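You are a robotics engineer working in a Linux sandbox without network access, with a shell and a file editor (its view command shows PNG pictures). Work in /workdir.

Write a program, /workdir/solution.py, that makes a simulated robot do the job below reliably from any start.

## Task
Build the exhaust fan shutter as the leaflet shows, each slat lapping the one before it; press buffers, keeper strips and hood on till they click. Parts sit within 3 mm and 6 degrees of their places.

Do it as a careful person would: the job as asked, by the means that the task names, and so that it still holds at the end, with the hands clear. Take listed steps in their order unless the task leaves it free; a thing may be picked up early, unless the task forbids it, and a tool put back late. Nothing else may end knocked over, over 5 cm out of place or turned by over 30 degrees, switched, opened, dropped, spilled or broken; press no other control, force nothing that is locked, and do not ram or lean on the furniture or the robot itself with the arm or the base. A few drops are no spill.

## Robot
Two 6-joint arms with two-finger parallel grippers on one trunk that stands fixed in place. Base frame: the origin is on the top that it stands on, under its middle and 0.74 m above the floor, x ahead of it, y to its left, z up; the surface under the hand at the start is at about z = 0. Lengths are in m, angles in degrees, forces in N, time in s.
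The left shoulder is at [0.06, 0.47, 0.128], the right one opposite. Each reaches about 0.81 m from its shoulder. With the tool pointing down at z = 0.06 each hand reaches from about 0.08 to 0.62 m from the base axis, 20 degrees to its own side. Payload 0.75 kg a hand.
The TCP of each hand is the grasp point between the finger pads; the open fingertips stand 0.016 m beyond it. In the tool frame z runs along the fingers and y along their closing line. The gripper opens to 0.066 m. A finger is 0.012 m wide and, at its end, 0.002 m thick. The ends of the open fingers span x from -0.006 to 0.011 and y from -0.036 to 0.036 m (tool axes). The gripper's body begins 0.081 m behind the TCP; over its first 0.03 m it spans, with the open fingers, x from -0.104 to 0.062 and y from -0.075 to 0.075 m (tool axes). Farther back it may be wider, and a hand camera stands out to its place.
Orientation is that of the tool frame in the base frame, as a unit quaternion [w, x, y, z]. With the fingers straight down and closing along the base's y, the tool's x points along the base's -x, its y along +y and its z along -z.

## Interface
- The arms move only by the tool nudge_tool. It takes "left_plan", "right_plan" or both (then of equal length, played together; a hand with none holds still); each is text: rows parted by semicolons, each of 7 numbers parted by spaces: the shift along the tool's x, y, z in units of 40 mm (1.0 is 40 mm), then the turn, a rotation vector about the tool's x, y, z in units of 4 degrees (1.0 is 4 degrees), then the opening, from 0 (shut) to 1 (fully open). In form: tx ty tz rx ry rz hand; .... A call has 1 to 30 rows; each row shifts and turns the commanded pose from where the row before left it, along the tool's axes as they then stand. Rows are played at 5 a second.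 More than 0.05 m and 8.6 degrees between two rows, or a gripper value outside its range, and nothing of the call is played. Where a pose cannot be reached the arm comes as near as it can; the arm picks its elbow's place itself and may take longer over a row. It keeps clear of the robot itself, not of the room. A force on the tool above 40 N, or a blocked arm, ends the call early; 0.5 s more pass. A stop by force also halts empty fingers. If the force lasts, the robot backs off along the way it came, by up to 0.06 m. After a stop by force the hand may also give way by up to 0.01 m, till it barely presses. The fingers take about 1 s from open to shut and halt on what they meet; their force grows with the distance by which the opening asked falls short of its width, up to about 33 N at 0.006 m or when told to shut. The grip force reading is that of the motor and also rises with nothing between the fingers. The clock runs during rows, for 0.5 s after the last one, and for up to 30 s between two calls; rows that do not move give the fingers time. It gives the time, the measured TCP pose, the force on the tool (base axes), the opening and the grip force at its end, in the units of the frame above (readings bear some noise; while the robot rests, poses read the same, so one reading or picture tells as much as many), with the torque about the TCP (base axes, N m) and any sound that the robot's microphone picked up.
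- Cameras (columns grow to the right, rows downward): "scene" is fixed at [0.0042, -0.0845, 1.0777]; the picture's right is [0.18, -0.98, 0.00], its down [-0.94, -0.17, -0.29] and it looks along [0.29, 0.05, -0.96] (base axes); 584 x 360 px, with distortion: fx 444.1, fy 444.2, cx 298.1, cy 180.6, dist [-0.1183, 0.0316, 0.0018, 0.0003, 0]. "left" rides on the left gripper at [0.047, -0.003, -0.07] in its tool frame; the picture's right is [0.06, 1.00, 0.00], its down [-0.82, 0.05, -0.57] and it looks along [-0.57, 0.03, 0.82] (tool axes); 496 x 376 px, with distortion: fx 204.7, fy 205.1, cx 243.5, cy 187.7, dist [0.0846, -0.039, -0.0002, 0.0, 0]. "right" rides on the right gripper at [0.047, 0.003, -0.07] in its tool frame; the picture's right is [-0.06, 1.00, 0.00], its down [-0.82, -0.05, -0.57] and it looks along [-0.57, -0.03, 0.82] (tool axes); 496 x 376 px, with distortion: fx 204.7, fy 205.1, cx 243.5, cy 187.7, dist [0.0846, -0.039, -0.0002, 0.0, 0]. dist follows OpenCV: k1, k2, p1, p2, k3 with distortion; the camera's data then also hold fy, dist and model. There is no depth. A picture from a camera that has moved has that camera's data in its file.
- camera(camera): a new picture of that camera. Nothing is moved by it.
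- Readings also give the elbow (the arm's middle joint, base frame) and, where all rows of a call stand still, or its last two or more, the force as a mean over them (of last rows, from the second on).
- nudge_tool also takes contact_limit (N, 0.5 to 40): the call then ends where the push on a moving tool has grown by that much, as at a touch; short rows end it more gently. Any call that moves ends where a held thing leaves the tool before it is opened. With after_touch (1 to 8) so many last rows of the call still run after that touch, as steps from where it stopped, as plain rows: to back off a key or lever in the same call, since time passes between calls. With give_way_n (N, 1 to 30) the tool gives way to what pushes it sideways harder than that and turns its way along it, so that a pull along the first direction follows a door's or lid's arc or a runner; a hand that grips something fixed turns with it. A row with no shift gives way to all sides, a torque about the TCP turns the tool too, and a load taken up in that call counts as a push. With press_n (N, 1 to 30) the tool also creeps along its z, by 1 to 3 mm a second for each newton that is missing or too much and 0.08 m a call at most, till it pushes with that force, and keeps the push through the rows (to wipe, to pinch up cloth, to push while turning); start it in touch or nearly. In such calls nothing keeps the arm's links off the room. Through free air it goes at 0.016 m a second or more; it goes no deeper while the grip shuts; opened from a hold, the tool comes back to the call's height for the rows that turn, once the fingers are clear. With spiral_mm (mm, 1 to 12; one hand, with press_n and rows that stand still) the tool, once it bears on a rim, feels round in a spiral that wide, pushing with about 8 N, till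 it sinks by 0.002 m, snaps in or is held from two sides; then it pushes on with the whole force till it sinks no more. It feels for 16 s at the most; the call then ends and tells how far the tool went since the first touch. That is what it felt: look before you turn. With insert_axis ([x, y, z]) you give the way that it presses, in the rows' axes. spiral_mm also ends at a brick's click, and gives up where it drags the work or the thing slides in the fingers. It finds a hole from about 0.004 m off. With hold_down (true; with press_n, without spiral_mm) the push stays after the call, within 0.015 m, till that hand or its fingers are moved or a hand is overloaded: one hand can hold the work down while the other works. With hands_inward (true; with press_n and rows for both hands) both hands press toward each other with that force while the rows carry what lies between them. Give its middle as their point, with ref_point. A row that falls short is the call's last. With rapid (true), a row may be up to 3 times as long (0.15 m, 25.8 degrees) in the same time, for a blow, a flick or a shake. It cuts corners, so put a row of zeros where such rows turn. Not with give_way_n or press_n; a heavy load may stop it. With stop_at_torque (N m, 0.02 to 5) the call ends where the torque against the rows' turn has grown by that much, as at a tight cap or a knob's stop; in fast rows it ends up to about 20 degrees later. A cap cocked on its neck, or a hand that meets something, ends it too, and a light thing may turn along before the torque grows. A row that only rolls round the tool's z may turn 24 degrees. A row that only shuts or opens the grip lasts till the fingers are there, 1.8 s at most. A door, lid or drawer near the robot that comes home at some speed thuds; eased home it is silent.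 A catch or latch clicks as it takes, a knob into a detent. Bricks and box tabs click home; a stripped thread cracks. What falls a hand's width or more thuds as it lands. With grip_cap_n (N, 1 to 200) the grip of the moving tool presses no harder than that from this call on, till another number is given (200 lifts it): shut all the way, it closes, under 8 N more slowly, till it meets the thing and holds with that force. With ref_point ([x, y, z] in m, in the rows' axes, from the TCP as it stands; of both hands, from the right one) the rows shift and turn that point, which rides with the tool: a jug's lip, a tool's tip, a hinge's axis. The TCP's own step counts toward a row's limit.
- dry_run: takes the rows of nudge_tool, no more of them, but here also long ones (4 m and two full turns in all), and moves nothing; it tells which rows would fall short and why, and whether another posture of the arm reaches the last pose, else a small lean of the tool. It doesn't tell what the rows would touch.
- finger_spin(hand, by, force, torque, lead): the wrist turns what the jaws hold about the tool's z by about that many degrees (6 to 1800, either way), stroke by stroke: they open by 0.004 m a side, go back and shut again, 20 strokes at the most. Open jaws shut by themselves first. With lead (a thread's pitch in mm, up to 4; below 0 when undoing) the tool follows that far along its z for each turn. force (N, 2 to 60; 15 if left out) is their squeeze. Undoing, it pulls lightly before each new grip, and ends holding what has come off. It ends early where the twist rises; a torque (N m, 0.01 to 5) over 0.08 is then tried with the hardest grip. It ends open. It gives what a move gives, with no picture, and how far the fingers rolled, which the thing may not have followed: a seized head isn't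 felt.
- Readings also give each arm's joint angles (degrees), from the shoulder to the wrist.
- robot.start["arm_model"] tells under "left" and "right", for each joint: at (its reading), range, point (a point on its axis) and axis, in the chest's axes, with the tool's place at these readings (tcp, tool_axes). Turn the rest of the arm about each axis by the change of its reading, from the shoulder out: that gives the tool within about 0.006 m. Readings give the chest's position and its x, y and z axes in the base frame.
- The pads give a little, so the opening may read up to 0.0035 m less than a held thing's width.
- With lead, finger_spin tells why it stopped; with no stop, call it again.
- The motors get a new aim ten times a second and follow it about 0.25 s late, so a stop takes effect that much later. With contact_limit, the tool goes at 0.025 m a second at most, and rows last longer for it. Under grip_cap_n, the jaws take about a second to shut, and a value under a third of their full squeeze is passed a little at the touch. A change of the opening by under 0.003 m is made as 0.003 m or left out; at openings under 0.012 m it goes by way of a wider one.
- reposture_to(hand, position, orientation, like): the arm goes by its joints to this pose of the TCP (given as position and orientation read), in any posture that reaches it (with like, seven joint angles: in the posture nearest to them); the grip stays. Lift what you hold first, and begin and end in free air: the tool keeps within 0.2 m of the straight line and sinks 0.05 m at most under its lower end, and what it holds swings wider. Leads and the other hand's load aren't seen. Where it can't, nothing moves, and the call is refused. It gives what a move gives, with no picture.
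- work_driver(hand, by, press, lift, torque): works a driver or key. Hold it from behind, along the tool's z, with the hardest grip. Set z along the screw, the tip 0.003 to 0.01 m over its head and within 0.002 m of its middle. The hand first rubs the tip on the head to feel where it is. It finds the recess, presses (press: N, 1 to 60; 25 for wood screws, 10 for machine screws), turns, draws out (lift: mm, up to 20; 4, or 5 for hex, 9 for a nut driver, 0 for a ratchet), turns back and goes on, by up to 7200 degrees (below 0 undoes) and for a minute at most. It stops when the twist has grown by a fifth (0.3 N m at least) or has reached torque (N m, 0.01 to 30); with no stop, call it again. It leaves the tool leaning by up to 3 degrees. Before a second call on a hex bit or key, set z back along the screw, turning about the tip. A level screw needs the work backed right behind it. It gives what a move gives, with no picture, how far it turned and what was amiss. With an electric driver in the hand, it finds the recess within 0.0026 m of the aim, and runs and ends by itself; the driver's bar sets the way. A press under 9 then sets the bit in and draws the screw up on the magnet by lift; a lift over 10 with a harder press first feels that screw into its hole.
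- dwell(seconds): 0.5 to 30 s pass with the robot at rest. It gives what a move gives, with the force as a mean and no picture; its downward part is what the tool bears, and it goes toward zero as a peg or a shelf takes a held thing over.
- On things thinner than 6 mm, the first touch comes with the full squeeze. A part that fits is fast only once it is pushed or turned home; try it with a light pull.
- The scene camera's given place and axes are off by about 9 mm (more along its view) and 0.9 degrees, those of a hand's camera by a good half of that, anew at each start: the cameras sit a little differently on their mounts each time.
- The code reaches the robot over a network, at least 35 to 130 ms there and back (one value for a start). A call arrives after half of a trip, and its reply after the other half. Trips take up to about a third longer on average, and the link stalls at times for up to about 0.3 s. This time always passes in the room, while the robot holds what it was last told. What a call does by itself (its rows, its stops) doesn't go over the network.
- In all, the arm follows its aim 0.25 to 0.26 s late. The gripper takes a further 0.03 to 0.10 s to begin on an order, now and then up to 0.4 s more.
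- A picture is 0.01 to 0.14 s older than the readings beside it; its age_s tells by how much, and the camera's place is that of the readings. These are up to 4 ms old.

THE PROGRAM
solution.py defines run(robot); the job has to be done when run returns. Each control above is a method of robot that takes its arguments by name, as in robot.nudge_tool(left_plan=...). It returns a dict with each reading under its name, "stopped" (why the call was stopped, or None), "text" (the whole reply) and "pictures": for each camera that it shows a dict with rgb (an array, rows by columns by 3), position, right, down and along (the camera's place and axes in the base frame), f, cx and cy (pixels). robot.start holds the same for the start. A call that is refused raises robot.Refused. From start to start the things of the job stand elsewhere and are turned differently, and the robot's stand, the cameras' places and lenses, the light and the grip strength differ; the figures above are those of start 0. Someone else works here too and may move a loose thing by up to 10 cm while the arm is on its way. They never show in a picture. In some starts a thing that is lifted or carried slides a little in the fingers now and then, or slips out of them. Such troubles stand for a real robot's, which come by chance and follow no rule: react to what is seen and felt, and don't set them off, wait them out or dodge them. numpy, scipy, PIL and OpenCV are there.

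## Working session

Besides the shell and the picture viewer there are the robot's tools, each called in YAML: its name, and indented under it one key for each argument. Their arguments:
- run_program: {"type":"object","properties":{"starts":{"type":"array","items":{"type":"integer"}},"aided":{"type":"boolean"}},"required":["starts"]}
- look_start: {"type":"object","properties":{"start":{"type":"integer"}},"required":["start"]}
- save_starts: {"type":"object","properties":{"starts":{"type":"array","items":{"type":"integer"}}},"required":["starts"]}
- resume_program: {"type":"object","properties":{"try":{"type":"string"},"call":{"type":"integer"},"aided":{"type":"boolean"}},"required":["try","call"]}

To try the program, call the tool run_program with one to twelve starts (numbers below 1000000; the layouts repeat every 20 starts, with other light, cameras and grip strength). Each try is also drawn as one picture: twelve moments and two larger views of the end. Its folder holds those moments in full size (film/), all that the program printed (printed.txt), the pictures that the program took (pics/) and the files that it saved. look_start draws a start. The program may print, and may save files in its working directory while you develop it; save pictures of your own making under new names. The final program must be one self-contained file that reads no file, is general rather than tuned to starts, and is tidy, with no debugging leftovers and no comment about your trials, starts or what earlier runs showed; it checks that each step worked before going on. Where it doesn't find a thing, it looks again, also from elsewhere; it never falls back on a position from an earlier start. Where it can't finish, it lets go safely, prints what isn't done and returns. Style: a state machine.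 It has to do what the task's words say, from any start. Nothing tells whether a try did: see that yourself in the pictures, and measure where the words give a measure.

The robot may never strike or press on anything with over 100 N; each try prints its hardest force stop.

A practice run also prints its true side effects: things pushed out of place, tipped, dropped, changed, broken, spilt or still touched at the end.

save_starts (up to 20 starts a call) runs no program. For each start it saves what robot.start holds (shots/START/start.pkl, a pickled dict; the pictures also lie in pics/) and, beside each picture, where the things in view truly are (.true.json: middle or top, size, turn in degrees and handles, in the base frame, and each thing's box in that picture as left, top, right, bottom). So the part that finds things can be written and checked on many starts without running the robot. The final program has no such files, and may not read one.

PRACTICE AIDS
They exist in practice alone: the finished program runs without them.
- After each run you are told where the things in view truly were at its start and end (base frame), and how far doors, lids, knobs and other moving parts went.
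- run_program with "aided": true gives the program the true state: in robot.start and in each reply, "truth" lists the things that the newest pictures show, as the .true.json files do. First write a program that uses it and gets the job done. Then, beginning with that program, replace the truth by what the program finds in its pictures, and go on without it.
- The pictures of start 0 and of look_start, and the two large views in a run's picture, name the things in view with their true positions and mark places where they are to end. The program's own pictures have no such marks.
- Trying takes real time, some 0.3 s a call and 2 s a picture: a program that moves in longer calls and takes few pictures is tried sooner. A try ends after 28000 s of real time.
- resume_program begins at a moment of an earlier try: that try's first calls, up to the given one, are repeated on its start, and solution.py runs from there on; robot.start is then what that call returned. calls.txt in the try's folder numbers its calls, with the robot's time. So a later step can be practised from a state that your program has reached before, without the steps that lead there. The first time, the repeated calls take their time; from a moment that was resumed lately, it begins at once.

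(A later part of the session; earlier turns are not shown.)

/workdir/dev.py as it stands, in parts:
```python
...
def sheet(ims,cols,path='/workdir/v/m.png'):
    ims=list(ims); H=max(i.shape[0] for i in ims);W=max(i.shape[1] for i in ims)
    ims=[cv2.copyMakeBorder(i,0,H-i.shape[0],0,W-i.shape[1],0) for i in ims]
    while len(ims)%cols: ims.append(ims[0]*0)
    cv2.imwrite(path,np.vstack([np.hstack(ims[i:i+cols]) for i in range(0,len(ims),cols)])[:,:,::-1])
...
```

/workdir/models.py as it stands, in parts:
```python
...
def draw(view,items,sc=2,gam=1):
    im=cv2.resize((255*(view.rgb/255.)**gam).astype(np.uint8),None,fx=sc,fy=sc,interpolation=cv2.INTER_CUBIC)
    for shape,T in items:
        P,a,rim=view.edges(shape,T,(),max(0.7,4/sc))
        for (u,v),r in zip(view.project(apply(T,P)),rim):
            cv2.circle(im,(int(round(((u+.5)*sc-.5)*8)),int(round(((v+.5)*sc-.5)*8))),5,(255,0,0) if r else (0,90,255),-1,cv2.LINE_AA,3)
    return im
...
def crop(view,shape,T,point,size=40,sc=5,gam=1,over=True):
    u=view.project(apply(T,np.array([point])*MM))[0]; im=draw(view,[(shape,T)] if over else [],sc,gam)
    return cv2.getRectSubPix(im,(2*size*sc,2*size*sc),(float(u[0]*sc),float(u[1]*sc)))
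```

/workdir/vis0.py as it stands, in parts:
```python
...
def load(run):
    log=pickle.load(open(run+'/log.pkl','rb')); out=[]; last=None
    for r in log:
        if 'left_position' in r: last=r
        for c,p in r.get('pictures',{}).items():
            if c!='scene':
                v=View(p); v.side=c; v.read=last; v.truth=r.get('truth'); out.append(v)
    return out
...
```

```bash
cd /workdir && cat models.py grab.py cal_frame.py; ls runs/015* runs/015*/pics | head -80; ls start0/pics
```

```text
from src.world import *
from cal_frame import F0
def ns(t): return SimpleNamespace(**t)
FR=dict(xi=70.1,xo=90.1,xf=106.1,zf=2.2,yo=96,yis=70.3,yih=74.2,H=33,Hs=17.8,xl=63.3,zl=2.7,xp=82.3,p0=-46,pitch=28.05,wt=4.9,wb=3,zc=28.6,zp=24.6,kx=81,ky=80.1,kr=2.75,kz=42.8,hx=45,hy=86.2,hr=2.75,hz=42.5,bx=40,by=-79.4,br=2,bz=25.5,ox=98.2,oy=80,orr=2.7)
def frame(t):
    g=ns(t); P='pale'; S=[box(-g.xi,g.xi,-g.yo,-g.yis,0,g.Hs,P),box(-g.xi,g.xi,g.yih,g.yo,0,g.H,P)]
    for s in (-1,1):
        S+=[box(s*g.xp,s*g.xo,-g.yo,g.yo,0,g.H,P),box(s*g.xo,s*g.xf,-g.yo,g.yo,0,g.zf,P),box(s*g.xi,s*g.xp,-g.yo,g.yo,0,g.zp,P),box(s*g.xl,s*g.xi,-g.yis,g.yih,0,g.zl,P)]
        ys=[g.p0+i*g.pitch for i in range(5)]
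        for a,b in zip([None]+ys,ys+[None]):
            pr=[(-g.yo,g.H),(-g.yo,g.zp)] if a is None else [(a+g.wt,g.H),(a+g.wb,g.zc),(a+g.wb,g.zp)]
            pr+=[(g.yo,g.zp),(g.yo,g.H)] if b is None else [(b-g.wb,g.zp),(b-g.wb,g.zc),(b-g.wt,g.H)]
            S.append(prism(0,s*g.xi,s*g.xp,pr,P))
        S+=[rod(2,g.H,g.kz,s*g.kx,y,g.kr,P) for y in (-g.ky,g.ky)]+[rod(2,g.H,g.hz,s*g.hx,g.hy,g.hr,P),rod(2,g.Hs,g.bz,s*g.bx,g.by,g.br,P)]
        S+=[rod(2,g.zf,g.zf+0.1,s*g.ox,y,g.orr,'black') for y in (-g.oy,g.oy)]
    return Shape(S)
SL=dict(L=68.3,Lp=80.3,y0=-18.5,y1=-17,y2=15.7,yp=15.7,t=1.5,z1=-1.5,zl=7,zp=-4.3,rr=2.8,rp=2.2)
def slat(t):
    g=ns(t); P='pale'
    return Shape([box(-g.L,g.L,g.y0,g.y2,g.z1-g.t,g.z1,P),box(-g.L,g.L,g.y0,g.y1,g.z1,g.zl,P),rod(0,-g.L,g.L,g.yp,g.zp,g.rr,P),rod(0,g.L,g.Lp,g.yp,g.zp,g.rp,'black'),rod(0,-g.Lp,-g.L,g.yp,g.zp,g.rp,'black')],3.)
SC=dict(xo=68.7,yo=70.5,xi=61.1,yi=62.7,h=3,bx=61,by=5.9,H=16,b0=2)
def screen(t):
    g=ns(t); P='green'
    return Shape([box(s*g.xi,s*g.xo,-g.yo,g.yo,0,g.h,P) for s in (-1,1)]+[box(-g.xi,g.xi,s*g.yi,s*g.yo,0,g.h,P) for s in (-1,1)]+[box(-g.bx,g.bx,-g.by,g.by,g.b0,g.H,P),box(-g.xi,g.xi,-g.yi,g.yi,g.b0-0.5,g.b0,'mesh')])
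HO=dict(L=69,W=9,h=9.7,y0=9,y1=8.8,z1=22.6,y3=1.25,t0=3.2,t1=3.2,z1i=22.5,t3=3.2,H=36,Hi=36,hx=45,hy=0,hr=3.35)
def hood(t):
    g=ns(t); P='pale'; o=[(g.y0,g.h),(g.y1,g.z1),(g.y3,g.H)]; i=[(g.y0-g.t0,g.h),(g.y1-g.t1,g.z1i),(g.y3-g.t3,g.Hi)]
    return Shape([box(-g.L,g.L,-g.W,g.W,0,g.h,P)]+[prism(0,-g.L,g.L,[o[k],o[k+1],i[k+1],i[k]],P) for k in range(2)]+[rod(2,g.h,g.h+.1,s*g.hx,g.hy,g.hr,'black') for s in (-1,1)],3.)
KE=dict(W=9,L=88,h=12,hy=0,hx=80,hr=3.4)
def keeper(t):
    g=ns(t)
    return Shape([box(-g.L,g.L,-g.W,g.W,0,g.h,'dark')]+[rod(2,g.h,g.h+.2,s*g.hx,g.hy,g.hr,'black') for s in (-1,1)],3.)
BU=dict(r=6,h=12)
def buffer(t):
    g=ns(t); return Shape([rod(2,0,g.h,0,0,g.r,'red',16)],1.5)
def draw(view,items,sc=2,gam=1):
    im=cv2.resize((255*(view.rgb/255.)**gam).astype(np.uint8),None,fx=sc,fy=sc,interpolation=cv2.INTER_CUBIC)
    for shape,T in items:
        P,a,rim=view.edges(shape,T,(),max(0.7,4/sc))
        for (u,v),r in zip(view.project(apply(T,P)),rim):
            cv2.circle(im,(int(round(((u+.5)*sc-.5)*8)),int(round(((v+.5)*sc-.5)*8))),5,(255,0,0) if r else (0,90,255),-1,cv2.LINE_AA,3)
    return im
def sheet(ims,cols,path='v/m.png'):
    ims=list(ims); H=max(i.shape[0] for i in ims);W=max(i.shape[1] for i in ims)
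    ims=[cv2.copyMakeBorder(i,0,H-i.shape[0],0,W-i.shape[1],0) for i in ims]
    while len(ims)%cols: ims.append(ims[0]*0)
    cv2.imwrite(path,np.vstack([np.hstack(ims[i:i+cols]) for i in range(0,len(ims),cols)])[:,:,::-1])
U=np.r_[[1e3]*3,[57.3]*3]
np.set_printoptions(linewidth=200,suppress=True,precision=2)
def bundle(recs,make,th,free,iters=7,prior=2.0,w0=2.0):
    """recs: [view,T,cov,blockers]"""
    th=dict(th); th0=dict(th); T0=[r[1] for r in recs]
    for it in range(iters):
        sh=make(th); pert=[make({**th,k:th[k]+0.01}) for k in free]
        H=np.eye(len(free))/prior**2; g=np.array([th0[k]-th[k] for k in free])/prior**2; keep=[];res=[]
        for i,(v,T,cov,bl) in enumerate(recs):
            P,a,rim=sh.edges(inv(T)[:3,3],2.5/v.focal[0]); e,fr=sh.last
            m=v.shows(v.project(apply(T,P)))
            for o,pl in bl:
                eye=inv(pl)[:3,3]; m&=o.cast(eye,apply(inv(pl)@T,P)-eye,-0.7*MM)[0]>1
            if m.sum()<10: keep.append(None); continue
            P,a,rim,e,fr=P[m],a[m]/v.focal[0],rim[m],e[m],fr[m][:,None]
            J,px,n=v.jacobian(T,P,a); pos,w=v.steps(px,n,rim,sh.tint,5)
            Jt=np.stack([((p.heads[e]*(1-fr)+p.tails[e]*fr-P)@T[:3,:3].T*J[:,:3]).sum(1)/0.01 for p in pert],1)
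            sg=max(0.7,w0-it*0.25); l=w*np.exp(-0.5*(pos/sg)**2); t=l.sum(1); m=(l*pos).sum(1)/(t+1e-9); q=t/(t+0.15); res.append(np.c_[m,q]); q=q/2
            Pi=np.linalg.inv(cov*2)
            A=(J.T*q)@J+Pi; B=(J.T*q)@Jt; b=(J.T*q)@m+Pi@gap(T0[i],T)
            H+=(Jt.T*q)@Jt-B.T@np.linalg.solve(A,B); g+=(Jt.T*q)@m-B.T@np.linalg.solve(A,b); keep.append((A,B,b))
        d=np.linalg.solve(H,g)
        for k,x in zip(free,d): th[k]+=x
        for i,k in enumerate(keep):
            if k: recs[i][1]=nudged(recs[i][1],np.linalg.solve(k[0],k[2]-k[1]@d))
    res=np.vstack(res); sd=np.sqrt(np.diag(np.linalg.inv(H)))
    print('rms %.2f inl %.2f'%(np.sqrt((res[:,0]**2*res[:,1]).sum()/res[:,1].sum()),res[:,1].mean()),' '.join('%s=%.2f(%.2f)'%(k,th[k],s) for k,s in zip(free,sd)))
    return {k:round(float(v),2) for k,v in th.items()}
def crop(view,shape,T,point,size=40,sc=5,gam=1,over=True):
    u=view.project(apply(T,np.array([point])*MM))[0]; im=draw(view,[(shape,T)] if over else [],sc,gam)
    return cv2.getRectSubPix(im,(2*size*sc,2*size*sc),(float(u[0]*sc),float(u[1]*sc)))
from dev import *
import exp3, src.parts as P
exp3.shot=lambda *a:None
replay(exp3.job,'runs/015_start7')
names={id(getattr(P,n)):n for n in 'FRAME SCREEN BUFFER SLAT KEEPER HOOD'.split()}
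out=[]
for v,sh,T,cov,bl,f in FITS:
    if id(sh) in names and f: v.maps={}; v.side=v.body.side if hasattr(v,'body') and v.body else v.side; out.append((v,names[id(sh)],f.T,cov,[(names[id(s)],t) for s,t in bl],f.match))
for o in out:
    v=o[0]
    if v.body: v.cam=v.body.camera(v.q); v.body=None
pickle.dump(out,open('/tmp/fits.pkl','wb'))
print([(i,o[1][:3],round(o[2][2,3],2)) for i,o in enumerate(out)])
from vis0 import *
F0=dict(xi=70.5,xo=92,xf=106,zf=3,yo=96,yis=72,yih=72,H=35,Hs=22,xl=65,zl=4,xp=83,p0=-46,pitch=27.5,wt=4.8,wb=2.8,zc=32,zp=26,kx=81.5,ky=79,kr=3,kz=43,hx=45,hy=83,hr=3,hz=43,bx=40,by=-79,br=2,bz=28,ox=99,oy=80,orr=2.6)
def frame(t):
    g=type('o',(),t); S=[box(-g.xi,g.xi,-g.yo,-g.yis,0,g.Hs),box(-g.xi,g.xi,g.yih,g.yo,0,g.H)]
    for s in (-1,1):
        S+=[box(s*g.xp,s*g.xo,-g.yo,g.yo,0,g.H),box(s*g.xo,s*g.xf,-g.yo,g.yo,0,g.zf),box(s*g.xi,s*g.xp,-g.yo,g.yo,0,g.zp),box(s*g.xl,s*g.xi,-g.yis,g.yih,0,g.zl)]
        ys=[g.p0+i*g.pitch for i in range(5)]
        for a,b in zip([None]+ys,ys+[None]):
            pr=[(-g.yo,g.H),(-g.yo,g.zp)] if a is None else [(a+g.wt,g.H),(a+g.wb,g.zc),(a+g.wb,g.zp)]
            pr+=[(g.yo,g.zp),(g.yo,g.H)] if b is None else [(b-g.wb,g.zp),(b-g.wb,g.zc),(b-g.wt,g.H)]
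            S.append(prism(0,s*g.xi,s*g.xp,pr))
        S+=[cyl(2,g.H,g.kz,s*g.kx,y,g.kr) for y in (-g.ky,g.ky)]+[cyl(2,g.H,g.hz,s*g.hx,g.hy,g.hr),cyl(2,g.Hs,g.bz,s*g.bx,g.by,g.br)]
        S+=[cyl(2,g.zf,g.zf+0.1,s*g.ox,y,g.orr,'k') for y in (-g.oy,g.oy)]
    return Shape(S)
if __name__=='__main__':
    V=load('runs/005_start7')[2:12]; Ts=[pose(turn(Z,-101),(0.285,0.072,0)) for v in V]
    V2=load('runs/004_start0')[14:]; Ts+=[pose(turn(Z,-86),(0.401,0.094,0)) for v in V2]; V+=V2
    sh=frame(F0); import time
    for i,v in enumerate(V):
        t=time.time(); T,q,S=fit(v,sh,Ts[i],(0.008,)*3+(0.04,)*3); print(i,round(q,2),len(S['P']),(gap(T,Ts[i])*[1e3,1e3,1e3,57.3,57.3,57.3]).round(1),round(time.time()-t,2)); Ts[i]=T
    pickle.dump(Ts,open('fT.pkl','wb'))
    sheet([draw(V[i],[(sh,Ts[i])],1.3) for i in (0,1,2,3,6,8,18,19,23)],3,'v/m.png')
runs/015_start7:
calls.txt
film
film.png
log.pkl
o01.png
o02.png
o03.png
o04.png
o05.png
o06.png
o07.png
o08.png
o09.png
o10.png
o11.png
o12.png
o13.png
o14.png
o15.png
o16.png
o17.png
o18.png
o19.png
o20.png
o21.png
o22.png
o23.png
o24.png
o25.png
o26.png
o27.png
o28.png
o29.png
o30.png
o31.png
o32.png
o33.png
pics
printed.txt
solution.py

runs/015_start7/pics:
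184_right.json
184_right.png
189_left.json
189_left.png
191_left.json
191_left.png
197_left.json
197_left.png
199_left.json
199_left.png
210_left.json
210_left.png
217_left.json
217_left.png
220_left.json
220_left.png
222_left.json
222_left.png
227_left.json
227_left.png
229_left.json
229_left.png
236_left.json
236_left.png
243_left.json
243_left.png
246_left.json
246_left.png
248_left.json
248_left.png
253_left.json
253_left.png
255_left.json
255_left.png
258_left.json
258_left.png
267_left.json
000_left.json
000_left.png
000_right.json
000_right.png
000_scene.json
000_scene.png
```

View /workdir/start0/pics/000_scene.png

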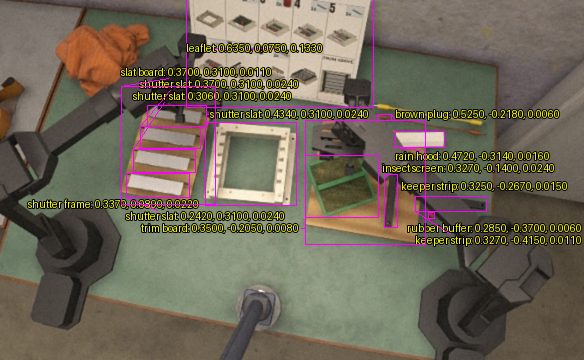

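```bash
cd /workdir && cat > t1.py <<'E'
from dev import *
import src.parts as P
F=pickle.load(open('/tmp/fits.pkl','rb'))
for i,o in enumerate(F): print(i,o[1],o[0].side,round(o[2][2,3],3),round(o[5],2),len(o[4]),end=' | ')
ims=[cv2.putText(cv2.resize(F[i][0].rgb,None,fx=1.3,fy=1.3,interpolation=cv2.INTER_CUBIC),str(i),(5,25),0,0.8,(255,255,0),2) for i in (45,47,51,75,79,83)]
sheet(ims,3)
E
python3 t1.py
```

```text
0 FRAME left 0.185 0.9 0 | 1 FRAME left 0.177 0.9 0 | 2 FRAME left 0.198 0.93 0 | 3 FRAME left 0.185 0.91 0 | 4 FRAME left 0.133 0.9 0 | 5 FRAME left 0.101 0.75 0 | 6 FRAME left 0.101 0.8 0 | 7 FRAME left 0.102 0.81 0 | 8 FRAME left 0.102 0.74 0 | 9 FRAME left 0.194 0.88 0 | 10 FRAME right 0.235 0.88 0 | 11 FRAME right 0.189 0.92 0 | 12 FRAME right 0.224 0.93 0 | 13 FRAME right 0.193 0.91 0 | 14 SCREEN right 0.178 0.89 0 | 15 SCREEN right 0.142 0.88 0 | 16 SCREEN right 0.118 0.78 0 | 17 SCREEN right 0.118 0.84 0 | 18 FRAME right 0.174 0.97 1 | 19 SCREEN right 0.118 0.85 0 | 20 FRAME right 0.149 0.86 1 | 21 SCREEN right 0.118 0.83 0 | 22 FRAME right 0.149 0.95 1 | 23 SCREEN right 0.159 0.84 1 | 24 BUFFER right 0.156 0.86 0 | 25 BUFFER right 0.126 0.87 0 | 26 BUFFER right 0.108 0.8 0 | 27 BUFFER right 0.11 0.76 0 | 28 FRAME right 0.08 0.86 2 | 29 BUFFER right 0.111 0.77 0 | 30 FRAME right 0.061 0.93 2 | 31 BUFFER right 0.112 0.7 0 | 32 FRAME right 0.064 0.96 2 | 33 BUFFER right 0.14 0.98 2 | 34 BUFFER right 0.177 0.99 0 | 35 BUFFER right 0.137 0.99 0 | 36 BUFFER right 0.111 0.95 0 | 37 BUFFER right 0.112 0.88 0 | 38 FRAME right 0.191 0.89 3 | 39 BUFFER right 0.112 0.88 0 | 40 FRAME right 0.169 0.89 3 | 41 BUFFER right 0.112 0.86 0 | 42 FRAME right 0.169 0.86 3 | 43 BUFFER right 0.157 0.98 3 | 44 SLAT left 0.163 0.88 0 | 45 SLAT left 0.131 0.9 0 | 46 SLAT left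 0.104 0.94 0 | 47 SLAT left 0.104 0.95 0 | 48 FRAME left 0.159 0.93 4 | 49 SLAT left 0.104 0.89 0 | 50 FRAME left 0.137 0.89 4 | 51 SLAT left 0.148 0.93 4 | 52 SLAT left 0.16 0.92 0 | 53 SLAT left 0.13 0.94 0 | 54 SLAT left 0.106 0.95 0 | 55 SLAT left 0.106 0.92 0 | 56 FRAME left 0.167 0.88 5 | 57 SLAT left 0.106 0.91 0 | 58 FRAME left 0.141 0.89 5 | 59 SLAT left 0.154 0.91 5 | 60 SLAT left 0.158 0.95 0 | 61 SLAT left 0.131 0.94 0 | 62 SLAT left 0.106 0.94 0 | 63 SLAT left 0.106 0.92 0 | 64 FRAME left 0.167 0.87 6 | 65 SLAT left 0.105 0.88 0 | 66 FRAME left 0.141 0.91 6 | 67 SLAT left 0.15 0.88 6 | 68 SLAT left 0.157 0.95 0 | 69 SLAT left 0.13 0.93 0 | 70 SLAT left 0.106 0.91 0 | 71 SLAT left 0.106 0.93 0 | 72 FRAME left 0.169 0.87 7 | 73 SLAT left 0.106 0.92 0 | 74 FRAME left 0.142 0.9 7 | 75 SLAT left 0.15 0.88 7 | 76 SLAT left 0.158 0.96 0 | 77 SLAT left 0.128 0.96 0 | 78 SLAT left 0.106 0.93 0 | 79 SLAT left 0.106 0.94 0 | 80 FRAME left 0.169 0.92 8 | 81 SLAT left 0.106 0.95 0 | 82 FRAME left 0.141 0.87 8 | 83 SLAT left 0.15 0.86 8 | 84 KEEPER right 0.183 0.96 0 | 85 KEEPER right 0.149 0.94 0 | 86 KEEPER right 0.124 0.91 0 | 87 KEEPER right 0.123 0.88 0 | 88 FRAME right 0.229 0.91 9 | 89 KEEPER right 0.123 0.84 0 | 90 FRAME right 0.229 0.92 9 | 91 KEEPER right 0.181 0.4 9 | 92 KEEPER right 0.183 0.92 0 | 93 KEEPER right 0.15 0.9 0 | 94 KEEPER right 0.127 0.9 0 | 95 KEEPER right 0.127 0.93 0 | 96 FRAME right 0.184 0.56 10 | 97 KEEPER right 0.127 0.94 0 | 98 FRAME right 0.159 0.91 10 | 99 KEEPER right 0.164 0.95 10 | 100 HOOD right 0.169 0.95 0 | 101 HOOD right 0.138 0.93 0 | 102 HOOD right 0.116 0.91 0 | 103 HOOD right 0.116 0.93 0 | 104 FRAME right 0.18 0.52 11 | 105 HOOD right 0.116 0.91 0 | 106 FRAME right 0.15 0.37 11 | 107 HOOD right 0.154 0.93 11 | 
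```

View /workdir/v/m.png

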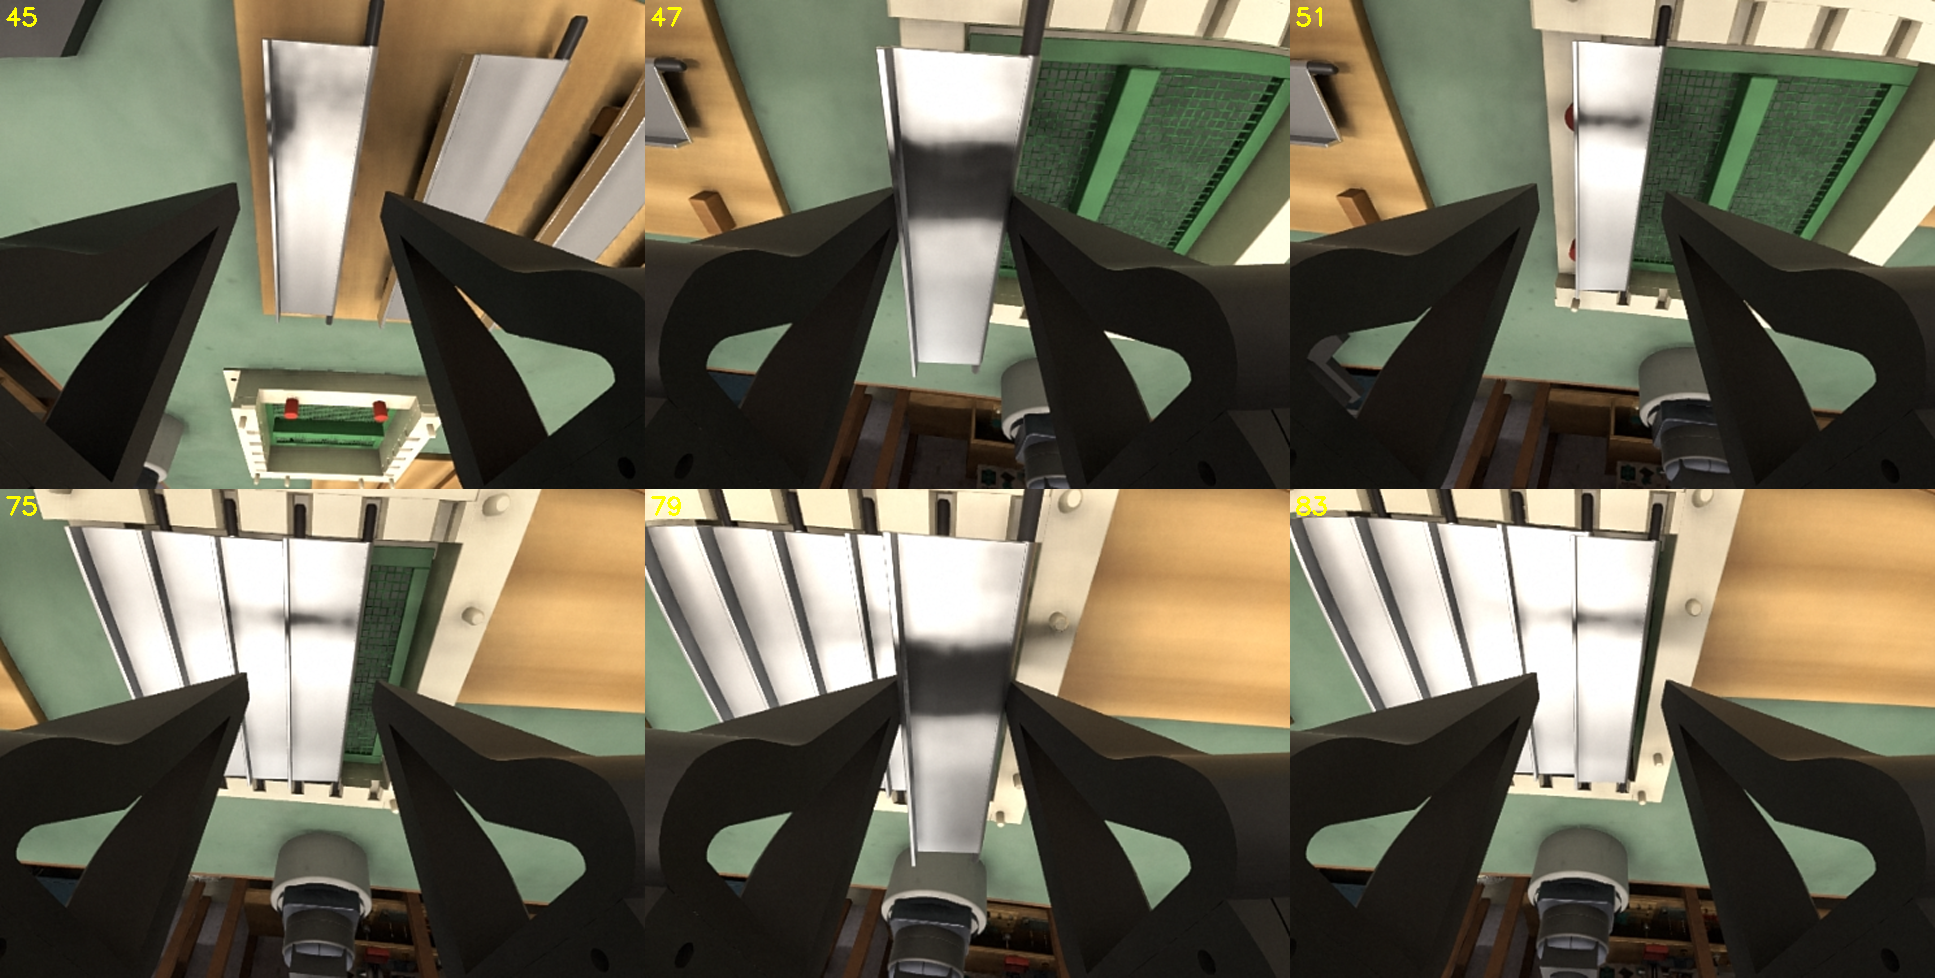

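```bash
cd /workdir && cat > t1.py <<'E'
from dev import *
import src.parts as P
F=pickle.load(open('/tmp/fits.pkl','rb'))
def z(i,x,y,w=120,h=90,sc=5,g=1.0):
    im=F[i][0].rgb; x=int(np.clip(x-w//2,0,496-w)); y=int(np.clip(y-h//2,0,376-h))
    im=(255*(im[y:y+h,x:x+w]/255.)**g).astype(np.uint8)
    return cv2.putText(cv2.resize(im,None,fx=sc,fy=sc,interpolation=cv2.INTER_CUBIC),str(i),(5,25),0,0.8,(255,255,0),2)
if __name__=='__main__':
    sheet([z(45,250,30),z(45,410,40),z(47,20,80),z(47,260,30,g=1.5),z(47,235,275),z(45,235,240),z(83,260,35,g=1.5),z(83,235,230,g=1.5),z(83,100,40,g=1.5)],3)
E
python3 t1.py
```

```text
(no output)
```

View /workdir/v/m.png

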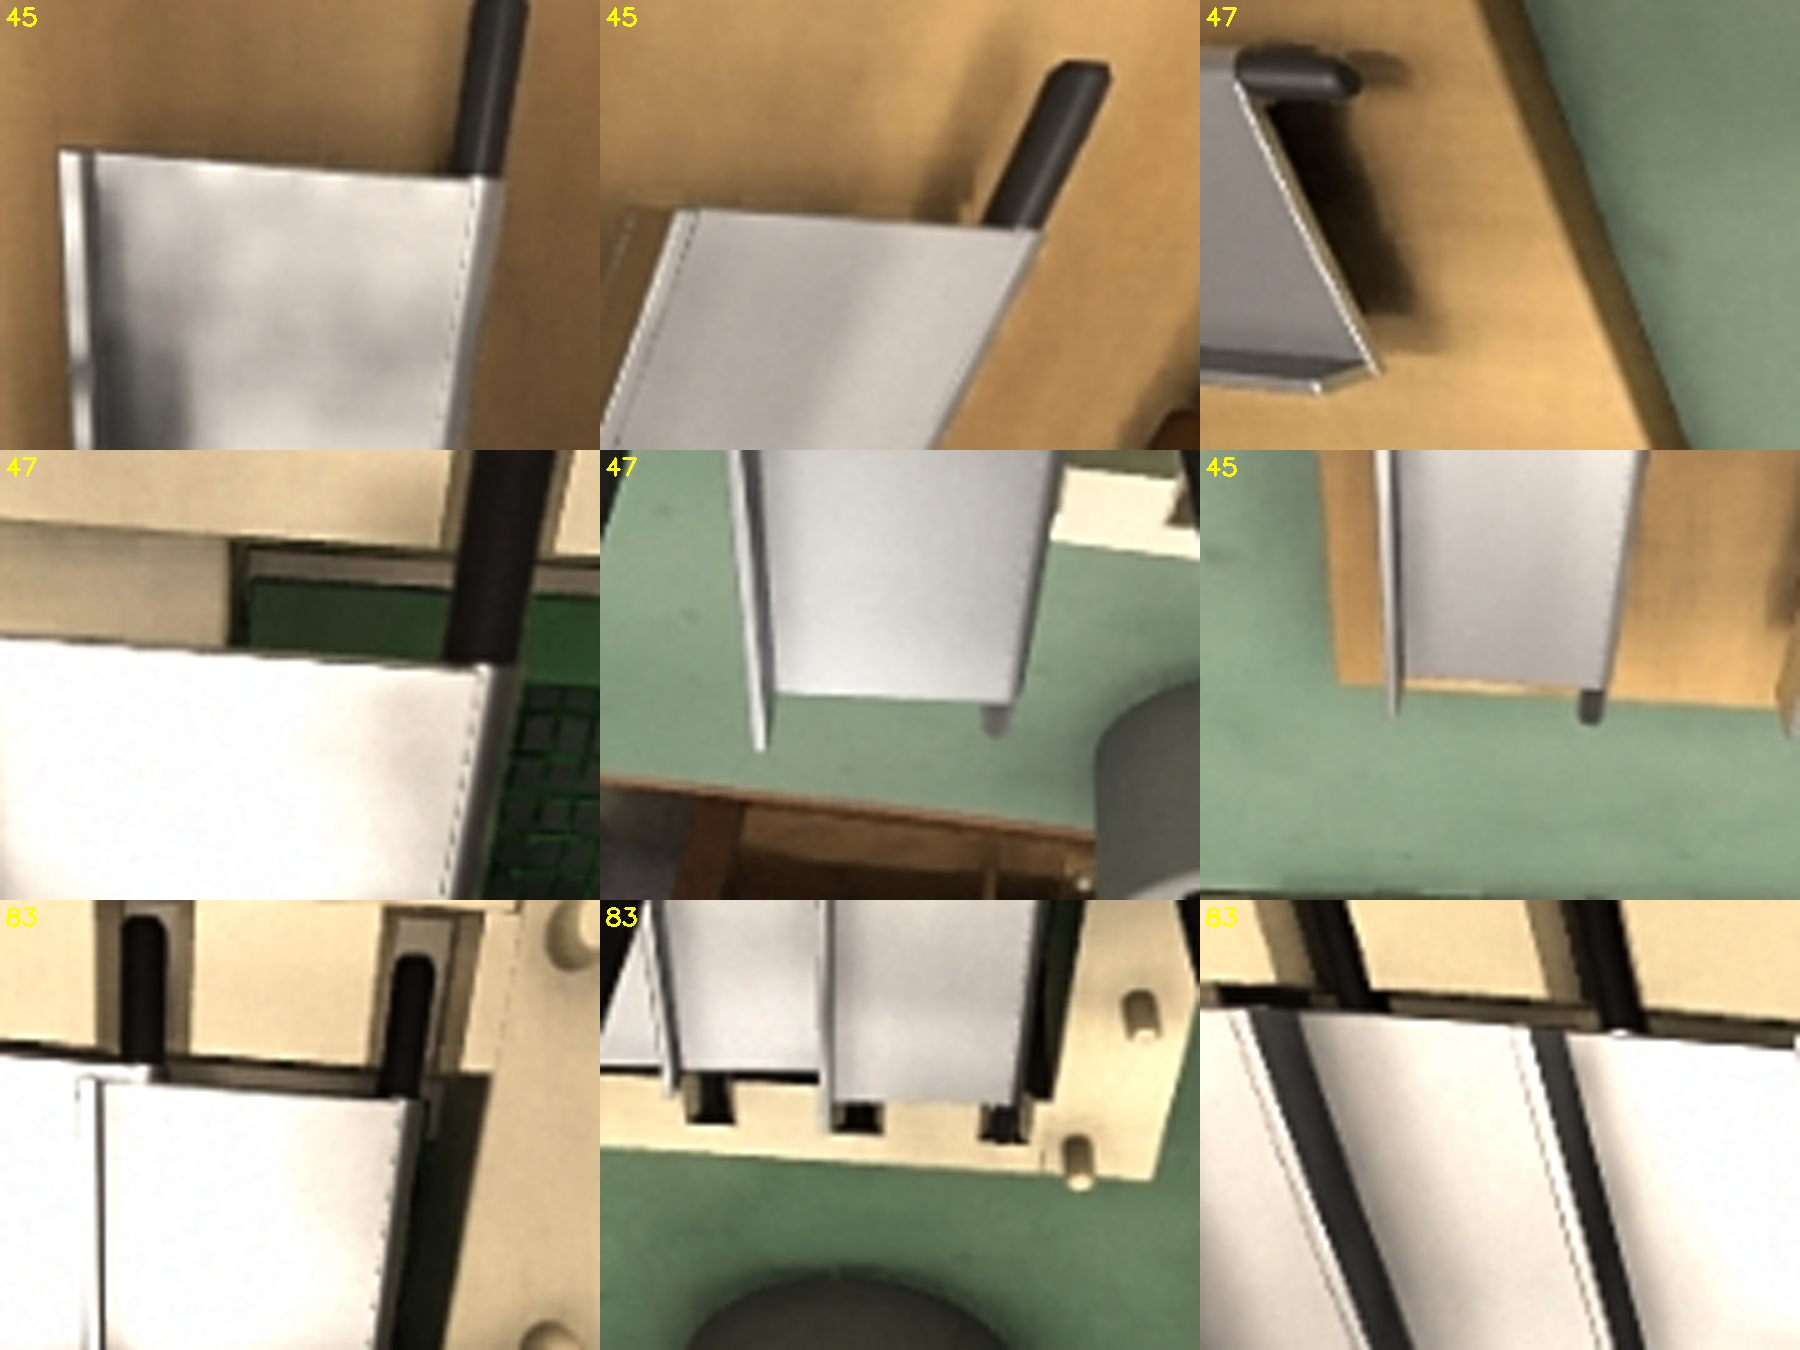

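```bash
cd /workdir && python3 - <<'E'
import json,pickle
for t in json.load(open('shots/7/pics/000_scene.true.json')) if True else []:
    print(t if not isinstance(t,dict) else {k:v for k,v in t.items() if k!='box'})
E
ls shots/7/pics; tail -c 2500 runs/015_start7/printed.txt; python3 - <<'E'
import pickle
log=pickle.load(open('/workdir/runs/015_start7/log.pkl','rb'))
for t in log[-2][2].get('truth') or [] : print(t)
for n,k,r in log[::-1]:
    if r.get('truth'):
        for t in r['truth']: print({k:v for k,v in t.items() if k!='box'})
        break
E
```

```text
time_s
things
000_left.json
000_left.png
000_left.true.json
000_right.json
000_right.png
000_right.true.json
000_scene.json
000_scene.png
000_scene.true.json
.0168 ['stops so far: 1, the hardest at 50 N']
push 10 469.6 [-1.   0.6  8.2 -0.1  1.1 -0.4] F [-1.9, -4.5, 9.6] [0.17, -0.01, -0.01] 0.0168 ['stops so far: 1, the hardest at 50 N']
push 18 471.0 [-1.   0.6  8.2 -0.1  1.2 -0.4] F [-0.7, -3.5, 16.5] [0.16, 0.01, -0.05] 0.0168 ['stops so far: 1, the hardest at 50 N']
push 26 472.4 [-0.9  0.8  8.2  0.   1.1 -0.4] F [-2.3, -1.3, 22.7] [0.08, 0.02, -0.08] 0.0168 ['stops so far: 1, the hardest at 50 N']
push 34 473.7 [-0.8  0.8  8.2  0.   1.1 -0.4] F [0.2, -1.6, 30.9] [-0.1, 0.0, -0.02] 0.0168 ['stops so far: 1, the hardest at 50 N']
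open 477.4 [-0.9  0.4  7.9 -0.   1.2 -0.4] F [1.2, 1.6, 0.0] [-0.07, 0.03, 0.01] 0.0348 ['stops so far: 1, the hardest at 50 N']
  seated m0.95 [ 0.7 -0.3  7.8 -0.8  0.1 -0.6]
  see far n248 m0.95 w0.91 c0.99 s0.6 [-1.7 -0.4  1.2 -0.3  0.1 -0.2] 
  see near n292 m0.93 w0.82 c0.99 s0.4 [ 0.   0.1  0.1 -0.2  0.   0. ] 
down t 491.8 [-0.3 -0.5 -0.8 -0.4 -0.4  0. ] F [1.8, 1.5, -0.5] w 0.0398 0.0  ['stops so far: 1, the hardest at 50 N']
grip t 493.4 [-0.6 -0.5  0.1 -0.3 -0.4  0. ] F [1.7, 2.0, -0.4] w 0.017 32.6  ['stops so far: 1, the hardest at 50 N']
  held n288 m0.91 w0.75 c0.93 [ 0.6  0.5  0.2  0.2 -0.8  1.2]
  held n291 m0.93 w0.84 c0.97 [ 0.2  0.1 -0.  -0.1  0.1 -0. ]
  see frame n32 m0.52 w0.05 c0.00 s2.0 [-1.3 -0.8  0.7  0.1 -0.2  0. ] REJ
  settle True 6 [ 0.5  0.2 -0.2 -0.   0.3 -0.1]
  held n282 m0.91 w0.80 c0.99 [ 0.2  0.  -0.2  0.6  2.5 -0.6]
  see frame n26 m0.37 w0.00 c0.00 s2.1 [ 0.1  1.  -1.1 -0.2  0.1 -0. ] REJ
in 9.5 509.1 [-0.5 -0.2 12.3  1.1 -0.6  0.6] F [0.5, -1.0, 12.7] [-0.02, 0.33, -0.01] 0.017 ['stops so far: 1, the hardest at 50 N']
push 10 510.5 [-0.6 -0.2 12.3  1.1 -0.5  0.7] F [1.1, 1.1, 12.2] [0.01, 0.22, -0.03] 0.017 ['stops so far: 1, the hardest at 50 N']
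push 18 511.9 [-0.6 -0.1 12.3  0.9 -0.5  0.9] F [2.1, 0.7, 17.4] [-0.01, 0.09, -0.03] 0.017 ['stops so far: 1, the hardest at 50 N']
push 26 513.3 [-0.6  0.1 12.3  0.9 -0.4  0.9] F [1.7, 0.0, 23.6] [0.02, -0.07, 0.0] 0.017 ['stops so far: 1, the hardest at 50 N']
push 34 514.7 [-0.6  0.3 12.2  0.9 -0.5  1.1] F [1.0, 0.3, 29.9] [0.07, -0.03, -0.06] 0.017 ['stops so far: 1, the hardest at 50 N']
push 37 516.1 [-0.8  0.6 12.2  1.  -0.5  1.3] F [-0.3, -2.2, 30.2] [0.13, -0.05, -0.06] 0.017 ['stops so far: 1, the hardest at 50 N']
open 519.7 [-0.7  0.9 12.2  0.9 -0.6  1.7] F [0.1, -0.4, -0.7] [0.08, -0.02, 0.02] 0.035 ['stops so far: 1, the hardest at 50 N']
  seated m0.93 [-0.4  0.7 11.5 -8.9 -1.6  1.8]
{'name': 'shutter frame', 'centre': [0.224, 0.032, 0.022], 'size': [0.212, 0.192, 0.043], 'yaw': 179.0, 'tilt': 0, 'foot_top_z': [0.0, 0.043]}
{'name': 'shutter slat', 'centre': [0.224, 0.094, 0.034], 'size': [0.161, 0.037, 0.014], 'yaw': 179.0, 'tilt': 6, 'foot_top_z': [0.025, 0.043]}
{'name': 'shutter slat', 'centre': [0.224, 0.066, 0.033], 'size': [0.161, 0.037, 0.014], 'yaw': 179.0, 'tilt': 4, 'foot_top_z': [0.025, 0.042]}
{'name': 'shutter slat', 'centre': [0.223, 0.038, 0.033], 'size': [0.161, 0.037, 0.014], 'yaw': 179.0, 'tilt': 4, 'foot_top_z': [0.025, 0.041]}
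{'name': 'shutter slat', 'centre': [0.224, 0.01, 0.033], 'size': [0.161, 0.037, 0.014], 'yaw': 179.0, 'tilt': 4, 'foot_top_z': [0.025, 0.041]}
{'name': 'shutter slat', 'centre': [0.222, -0.018, 0.036], 'size': [0.161, 0.037, 0.014], 'yaw': 179.0, 'tilt': 1, 'foot_top_z': [0.027, 0.044]}
{'name': 'insect screen', 'centre': [0.223, 0.031, 0.012], 'size': [0.137, 0.141, 0.016], 'yaw': 179.0, 'tilt': 0, 'foot_top_z': [0.004, 0.02]}
{'name': 'keeper strip', 'centre': [0.155, -0.05, 0.042], 'size': [0.018, 0.176, 0.012], 'yaw': -8.0, 'tilt': 9, 'foot_top_z': [0.022, 0.062]}
{'name': 'keeper strip', 'centre': [0.305, 0.034, 0.049], 'size': [0.018, 0.176, 0.012], 'yaw': -1.0, 'tilt': 0, 'foot_top_z': [0.043, 0.055]}
{'name': 'rain hood', 'centre': [0.225, -0.055, 0.063], 'size': [0.138, 0.018, 0.036], 'yaw': -179.0, 'tilt': 10, 'foot_top_z': [0.041, 0.085]}
{'name': 'slat board', 'centre': [0.326, 0.305, 0.011], 'size': [0.18, 0.32, 0.021], 'yaw': -92.0, 'tilt': 0, 'foot_top_z': [0.0, 0.021]}
{'name': 'trim board', 'centre': [0.351, -0.205, 0.008], 'size': [0.27, 0.28, 0.016], 'yaw': -90.0, 'tilt': 0, 'foot_top_z': [0.0, 0.016]}
{'name': 'brown plug', 'centre': [0.525, -0.218, 0.006], 'size': [0.012, 0.012, 0.054], 'yaw': 0.0, 'tilt': 90, 'foot_top_z': [0.0, 0.012]}
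{'name': 'yellow plug', 'centre': [0.554, -0.218, 0.006], 'size': [0.012, 0.012, 0.054], 'yaw': 0.0, 'tilt': 90, 'foot_top_z': [-0.001, 0.013]}
{'name': 'orange work shirt', 'centre': [0.552, 0.542, 0.044], 'corners': [[0.477, 0.605, 0.061], [0.481, 0.452, 0.003], [0.7, 0.477, 0.007], [0.653, 0.627, 0.002]], 'top_z': 0.144, 'own_corners': [[0.56, 0.448, 0.003], [0.533, 0.552, 0.002], [0.681, 0.461, 0.012], [0.493, 0.473, 0.001]], 'lies_open': 0.12, 'neck': [0.584, 0.652, 0.004]}
{'name': 'leaflet', 'centre': [0.634, 0.102, 0.133], 'size': [0.42, 0.193, 0.265], 'yaw': -92.0, 'tilt': 0, 'foot_top_z': [0.0, 0.265]}
{'name': 'shutter frame', 'centre': [0.224, 0.032, 0.022], 'size': [0.212, 0.192, 0.043], 'yaw': 179.0, 'tilt': 0, 'foot_top_z': [0.0, 0.043]}
{'name': 'shutter slat', 'centre': [0.224, 0.094, 0.034], 'size': [0.161, 0.037, 0.014], 'yaw': 179.0, 'tilt': 6, 'foot_top_z': [0.025, 0.043]}
{'name': 'shutter slat', 'centre': [0.224, 0.066, 0.033], 'size': [0.161, 0.037, 0.014], 'yaw': 179.0, 'tilt': 4, 'foot_top_z': [0.025, 0.042]}
{'name': 'shutter slat', 'centre': [0.223, 0.038, 0.033], 'size': [0.161, 0.037, 0.014], 'yaw': 179.0, 'tilt': 4, 'foot_top_z': [0.025, 0.041]}
{'name': 'shutter slat', 'centre': [0.224, 0.01, 0.033], 'size': [0.161, 0.037, 0.014], 'yaw': 179.0, 'tilt': 4, 'foot_top_z': [0.025, 0.041]}
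{'name': 'shutter slat', 'centre': [0.222, -0.018, 0.036], 'size': [0.161, 0.037, 0.014], 'yaw': 179.0, 'tilt': 1, 'foot_top_z': [0.027, 0.044]}
{'name': 'insect screen', 'centre': [0.223, 0.031, 0.012], 'size': [0.137, 0.141, 0.016], 'yaw': 179.0, 'tilt': 0, 'foot_top_z': [0.004, 0.02]}
{'name': 'keeper strip', 'centre': [0.155, -0.05, 0.042], 'size': [0.018, 0.176, 0.012], 'yaw': -8.0, 'tilt': 9, 'foot_top_z': [0.022, 0.062]}
{'name': 'keeper strip', 'centre': [0.305, 0.034, 0.049], 'size': [0.018, 0.176, 0.012], 'yaw': -1.0, 'tilt': 0, 'foot_top_z': [0.043, 0.055]}
{'name': 'rain hood', 'centre': [0.225, -0.055, 0.063], 'size': [0.138, 0.018, 0.036], 'yaw': -179.0, 'tilt': 10, 'foot_top_z': [0.041, 0.085]}
{'name': 'slat board', 'centre': [0.326, 0.305, 0.011], 'size': [0.18, 0.32, 0.021], 'yaw': -92.0, 'tilt': 0, 'foot_top_z': [0.0, 0.021]}
{'name': 'trim board', 'centre': [0.351, -0.205, 0.008], 'size': [0.27, 0.28, 0.016], 'yaw': -90.0, 'tilt': 0, 'foot_top_z': [0.0, 0.016]}
{'name': 'brown plug', 'centre': [0.525, -0.218, 0.006], 'size': [0.012, 0.012, 0.054], 'yaw': 0.0, 'tilt': 90, 'foot_top_z': [0.0, 0.012]}
{'name': 'yellow plug', 'centre': [0.554, -0.218, 0.006], 'size': [0.012, 0.012, 0.054], 'yaw': 0.0, 'tilt': 90, 'foot_top_z': [-0.001, 0.013]}
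{'name': 'orange work shirt', 'centre': [0.552, 0.542, 0.044], 'corners': [[0.477, 0.605, 0.061], [0.481, 0.452, 0.003], [0.7, 0.477, 0.007], [0.653, 0.627, 0.002]], 'top_z': 0.144, 'own_corners': [[0.56, 0.448, 0.003], [0.533, 0.552, 0.002], [0.681, 0.461, 0.012], [0.493, 0.473, 0.001]], 'lies_open': 0.12, 'neck': [0.584, 0.652, 0.004]}
{'name': 'brown lead', 'centre': [0.525, -0.345, 0.003], 'corners': [[0.525, -0.243, 0.006], [0.525, -0.447, 0.006], [0.525, -0.447, 0.006], [0.525, -0.243, 0.006]], 'top_z': 0.006}
```

```bash
cd /workdir && cat > t2.py <<'E'
from t1 import *
ims=[cv2.putText(cv2.resize(F[i][0].rgb,None,fx=1.3,fy=1.3,interpolation=cv2.INTER_CUBIC),str(i),(5,25),0,0.8,(255,255,0),2) for i in (4,6,30,40,90,98)]
sheet(ims,3)
E
python3 t2.py
```

```text
(no output)
```

View /workdir/v/m.png

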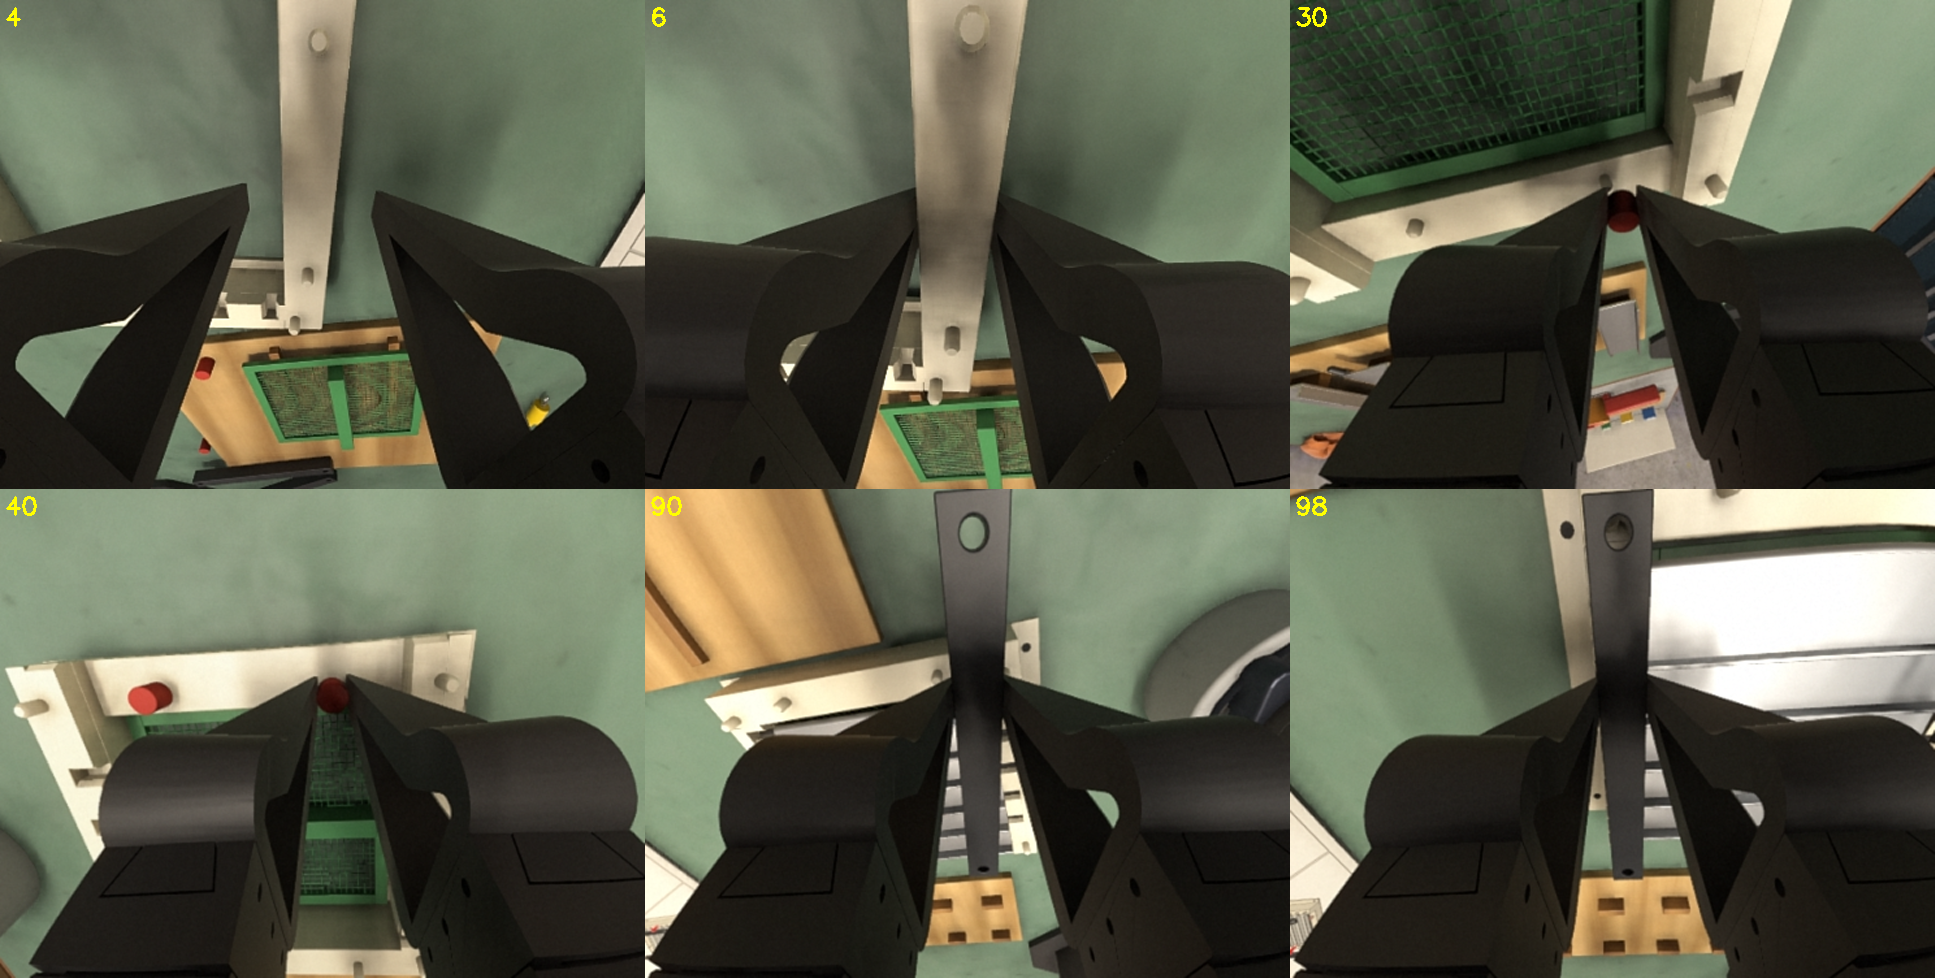

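```bash
cd /workdir && cat > t2.py <<'E'
from t1 import *
import models as M
def c(i,p,size=30,sc=7,over=True,g=1):
    v,n,T,cov,bl,m=F[i]
    return cv2.putText(M.crop(v,getattr(P,n),T,p,size,sc,g,over),str(i),(5,25),0,0.8,(255,255,0),2)
def zz(i,x,y): 
    v,n,T,cov,bl,m=F[i]; im=M.draw(v,[(getattr(P,n),T)],7)
    return cv2.putText(cv2.getRectSubPix(im,(420,420),(x*7.,y*7.)),str(i),(5,25),0,0.8,(255,255,0),2)
if __name__=='__main__':
  sheet([zz(6,250,30),zz(6,230,280),zz(4,230,235),zz(30,325,145),zz(30,325,70),zz(30,95,175),zz(30,280,115),zz(40,345,135),zz(40,30,160),zz(40,75,215),zz(82,360,30),zz(82,305,95)],4)
E
python3 t2.py
```

```text
(no output)
```

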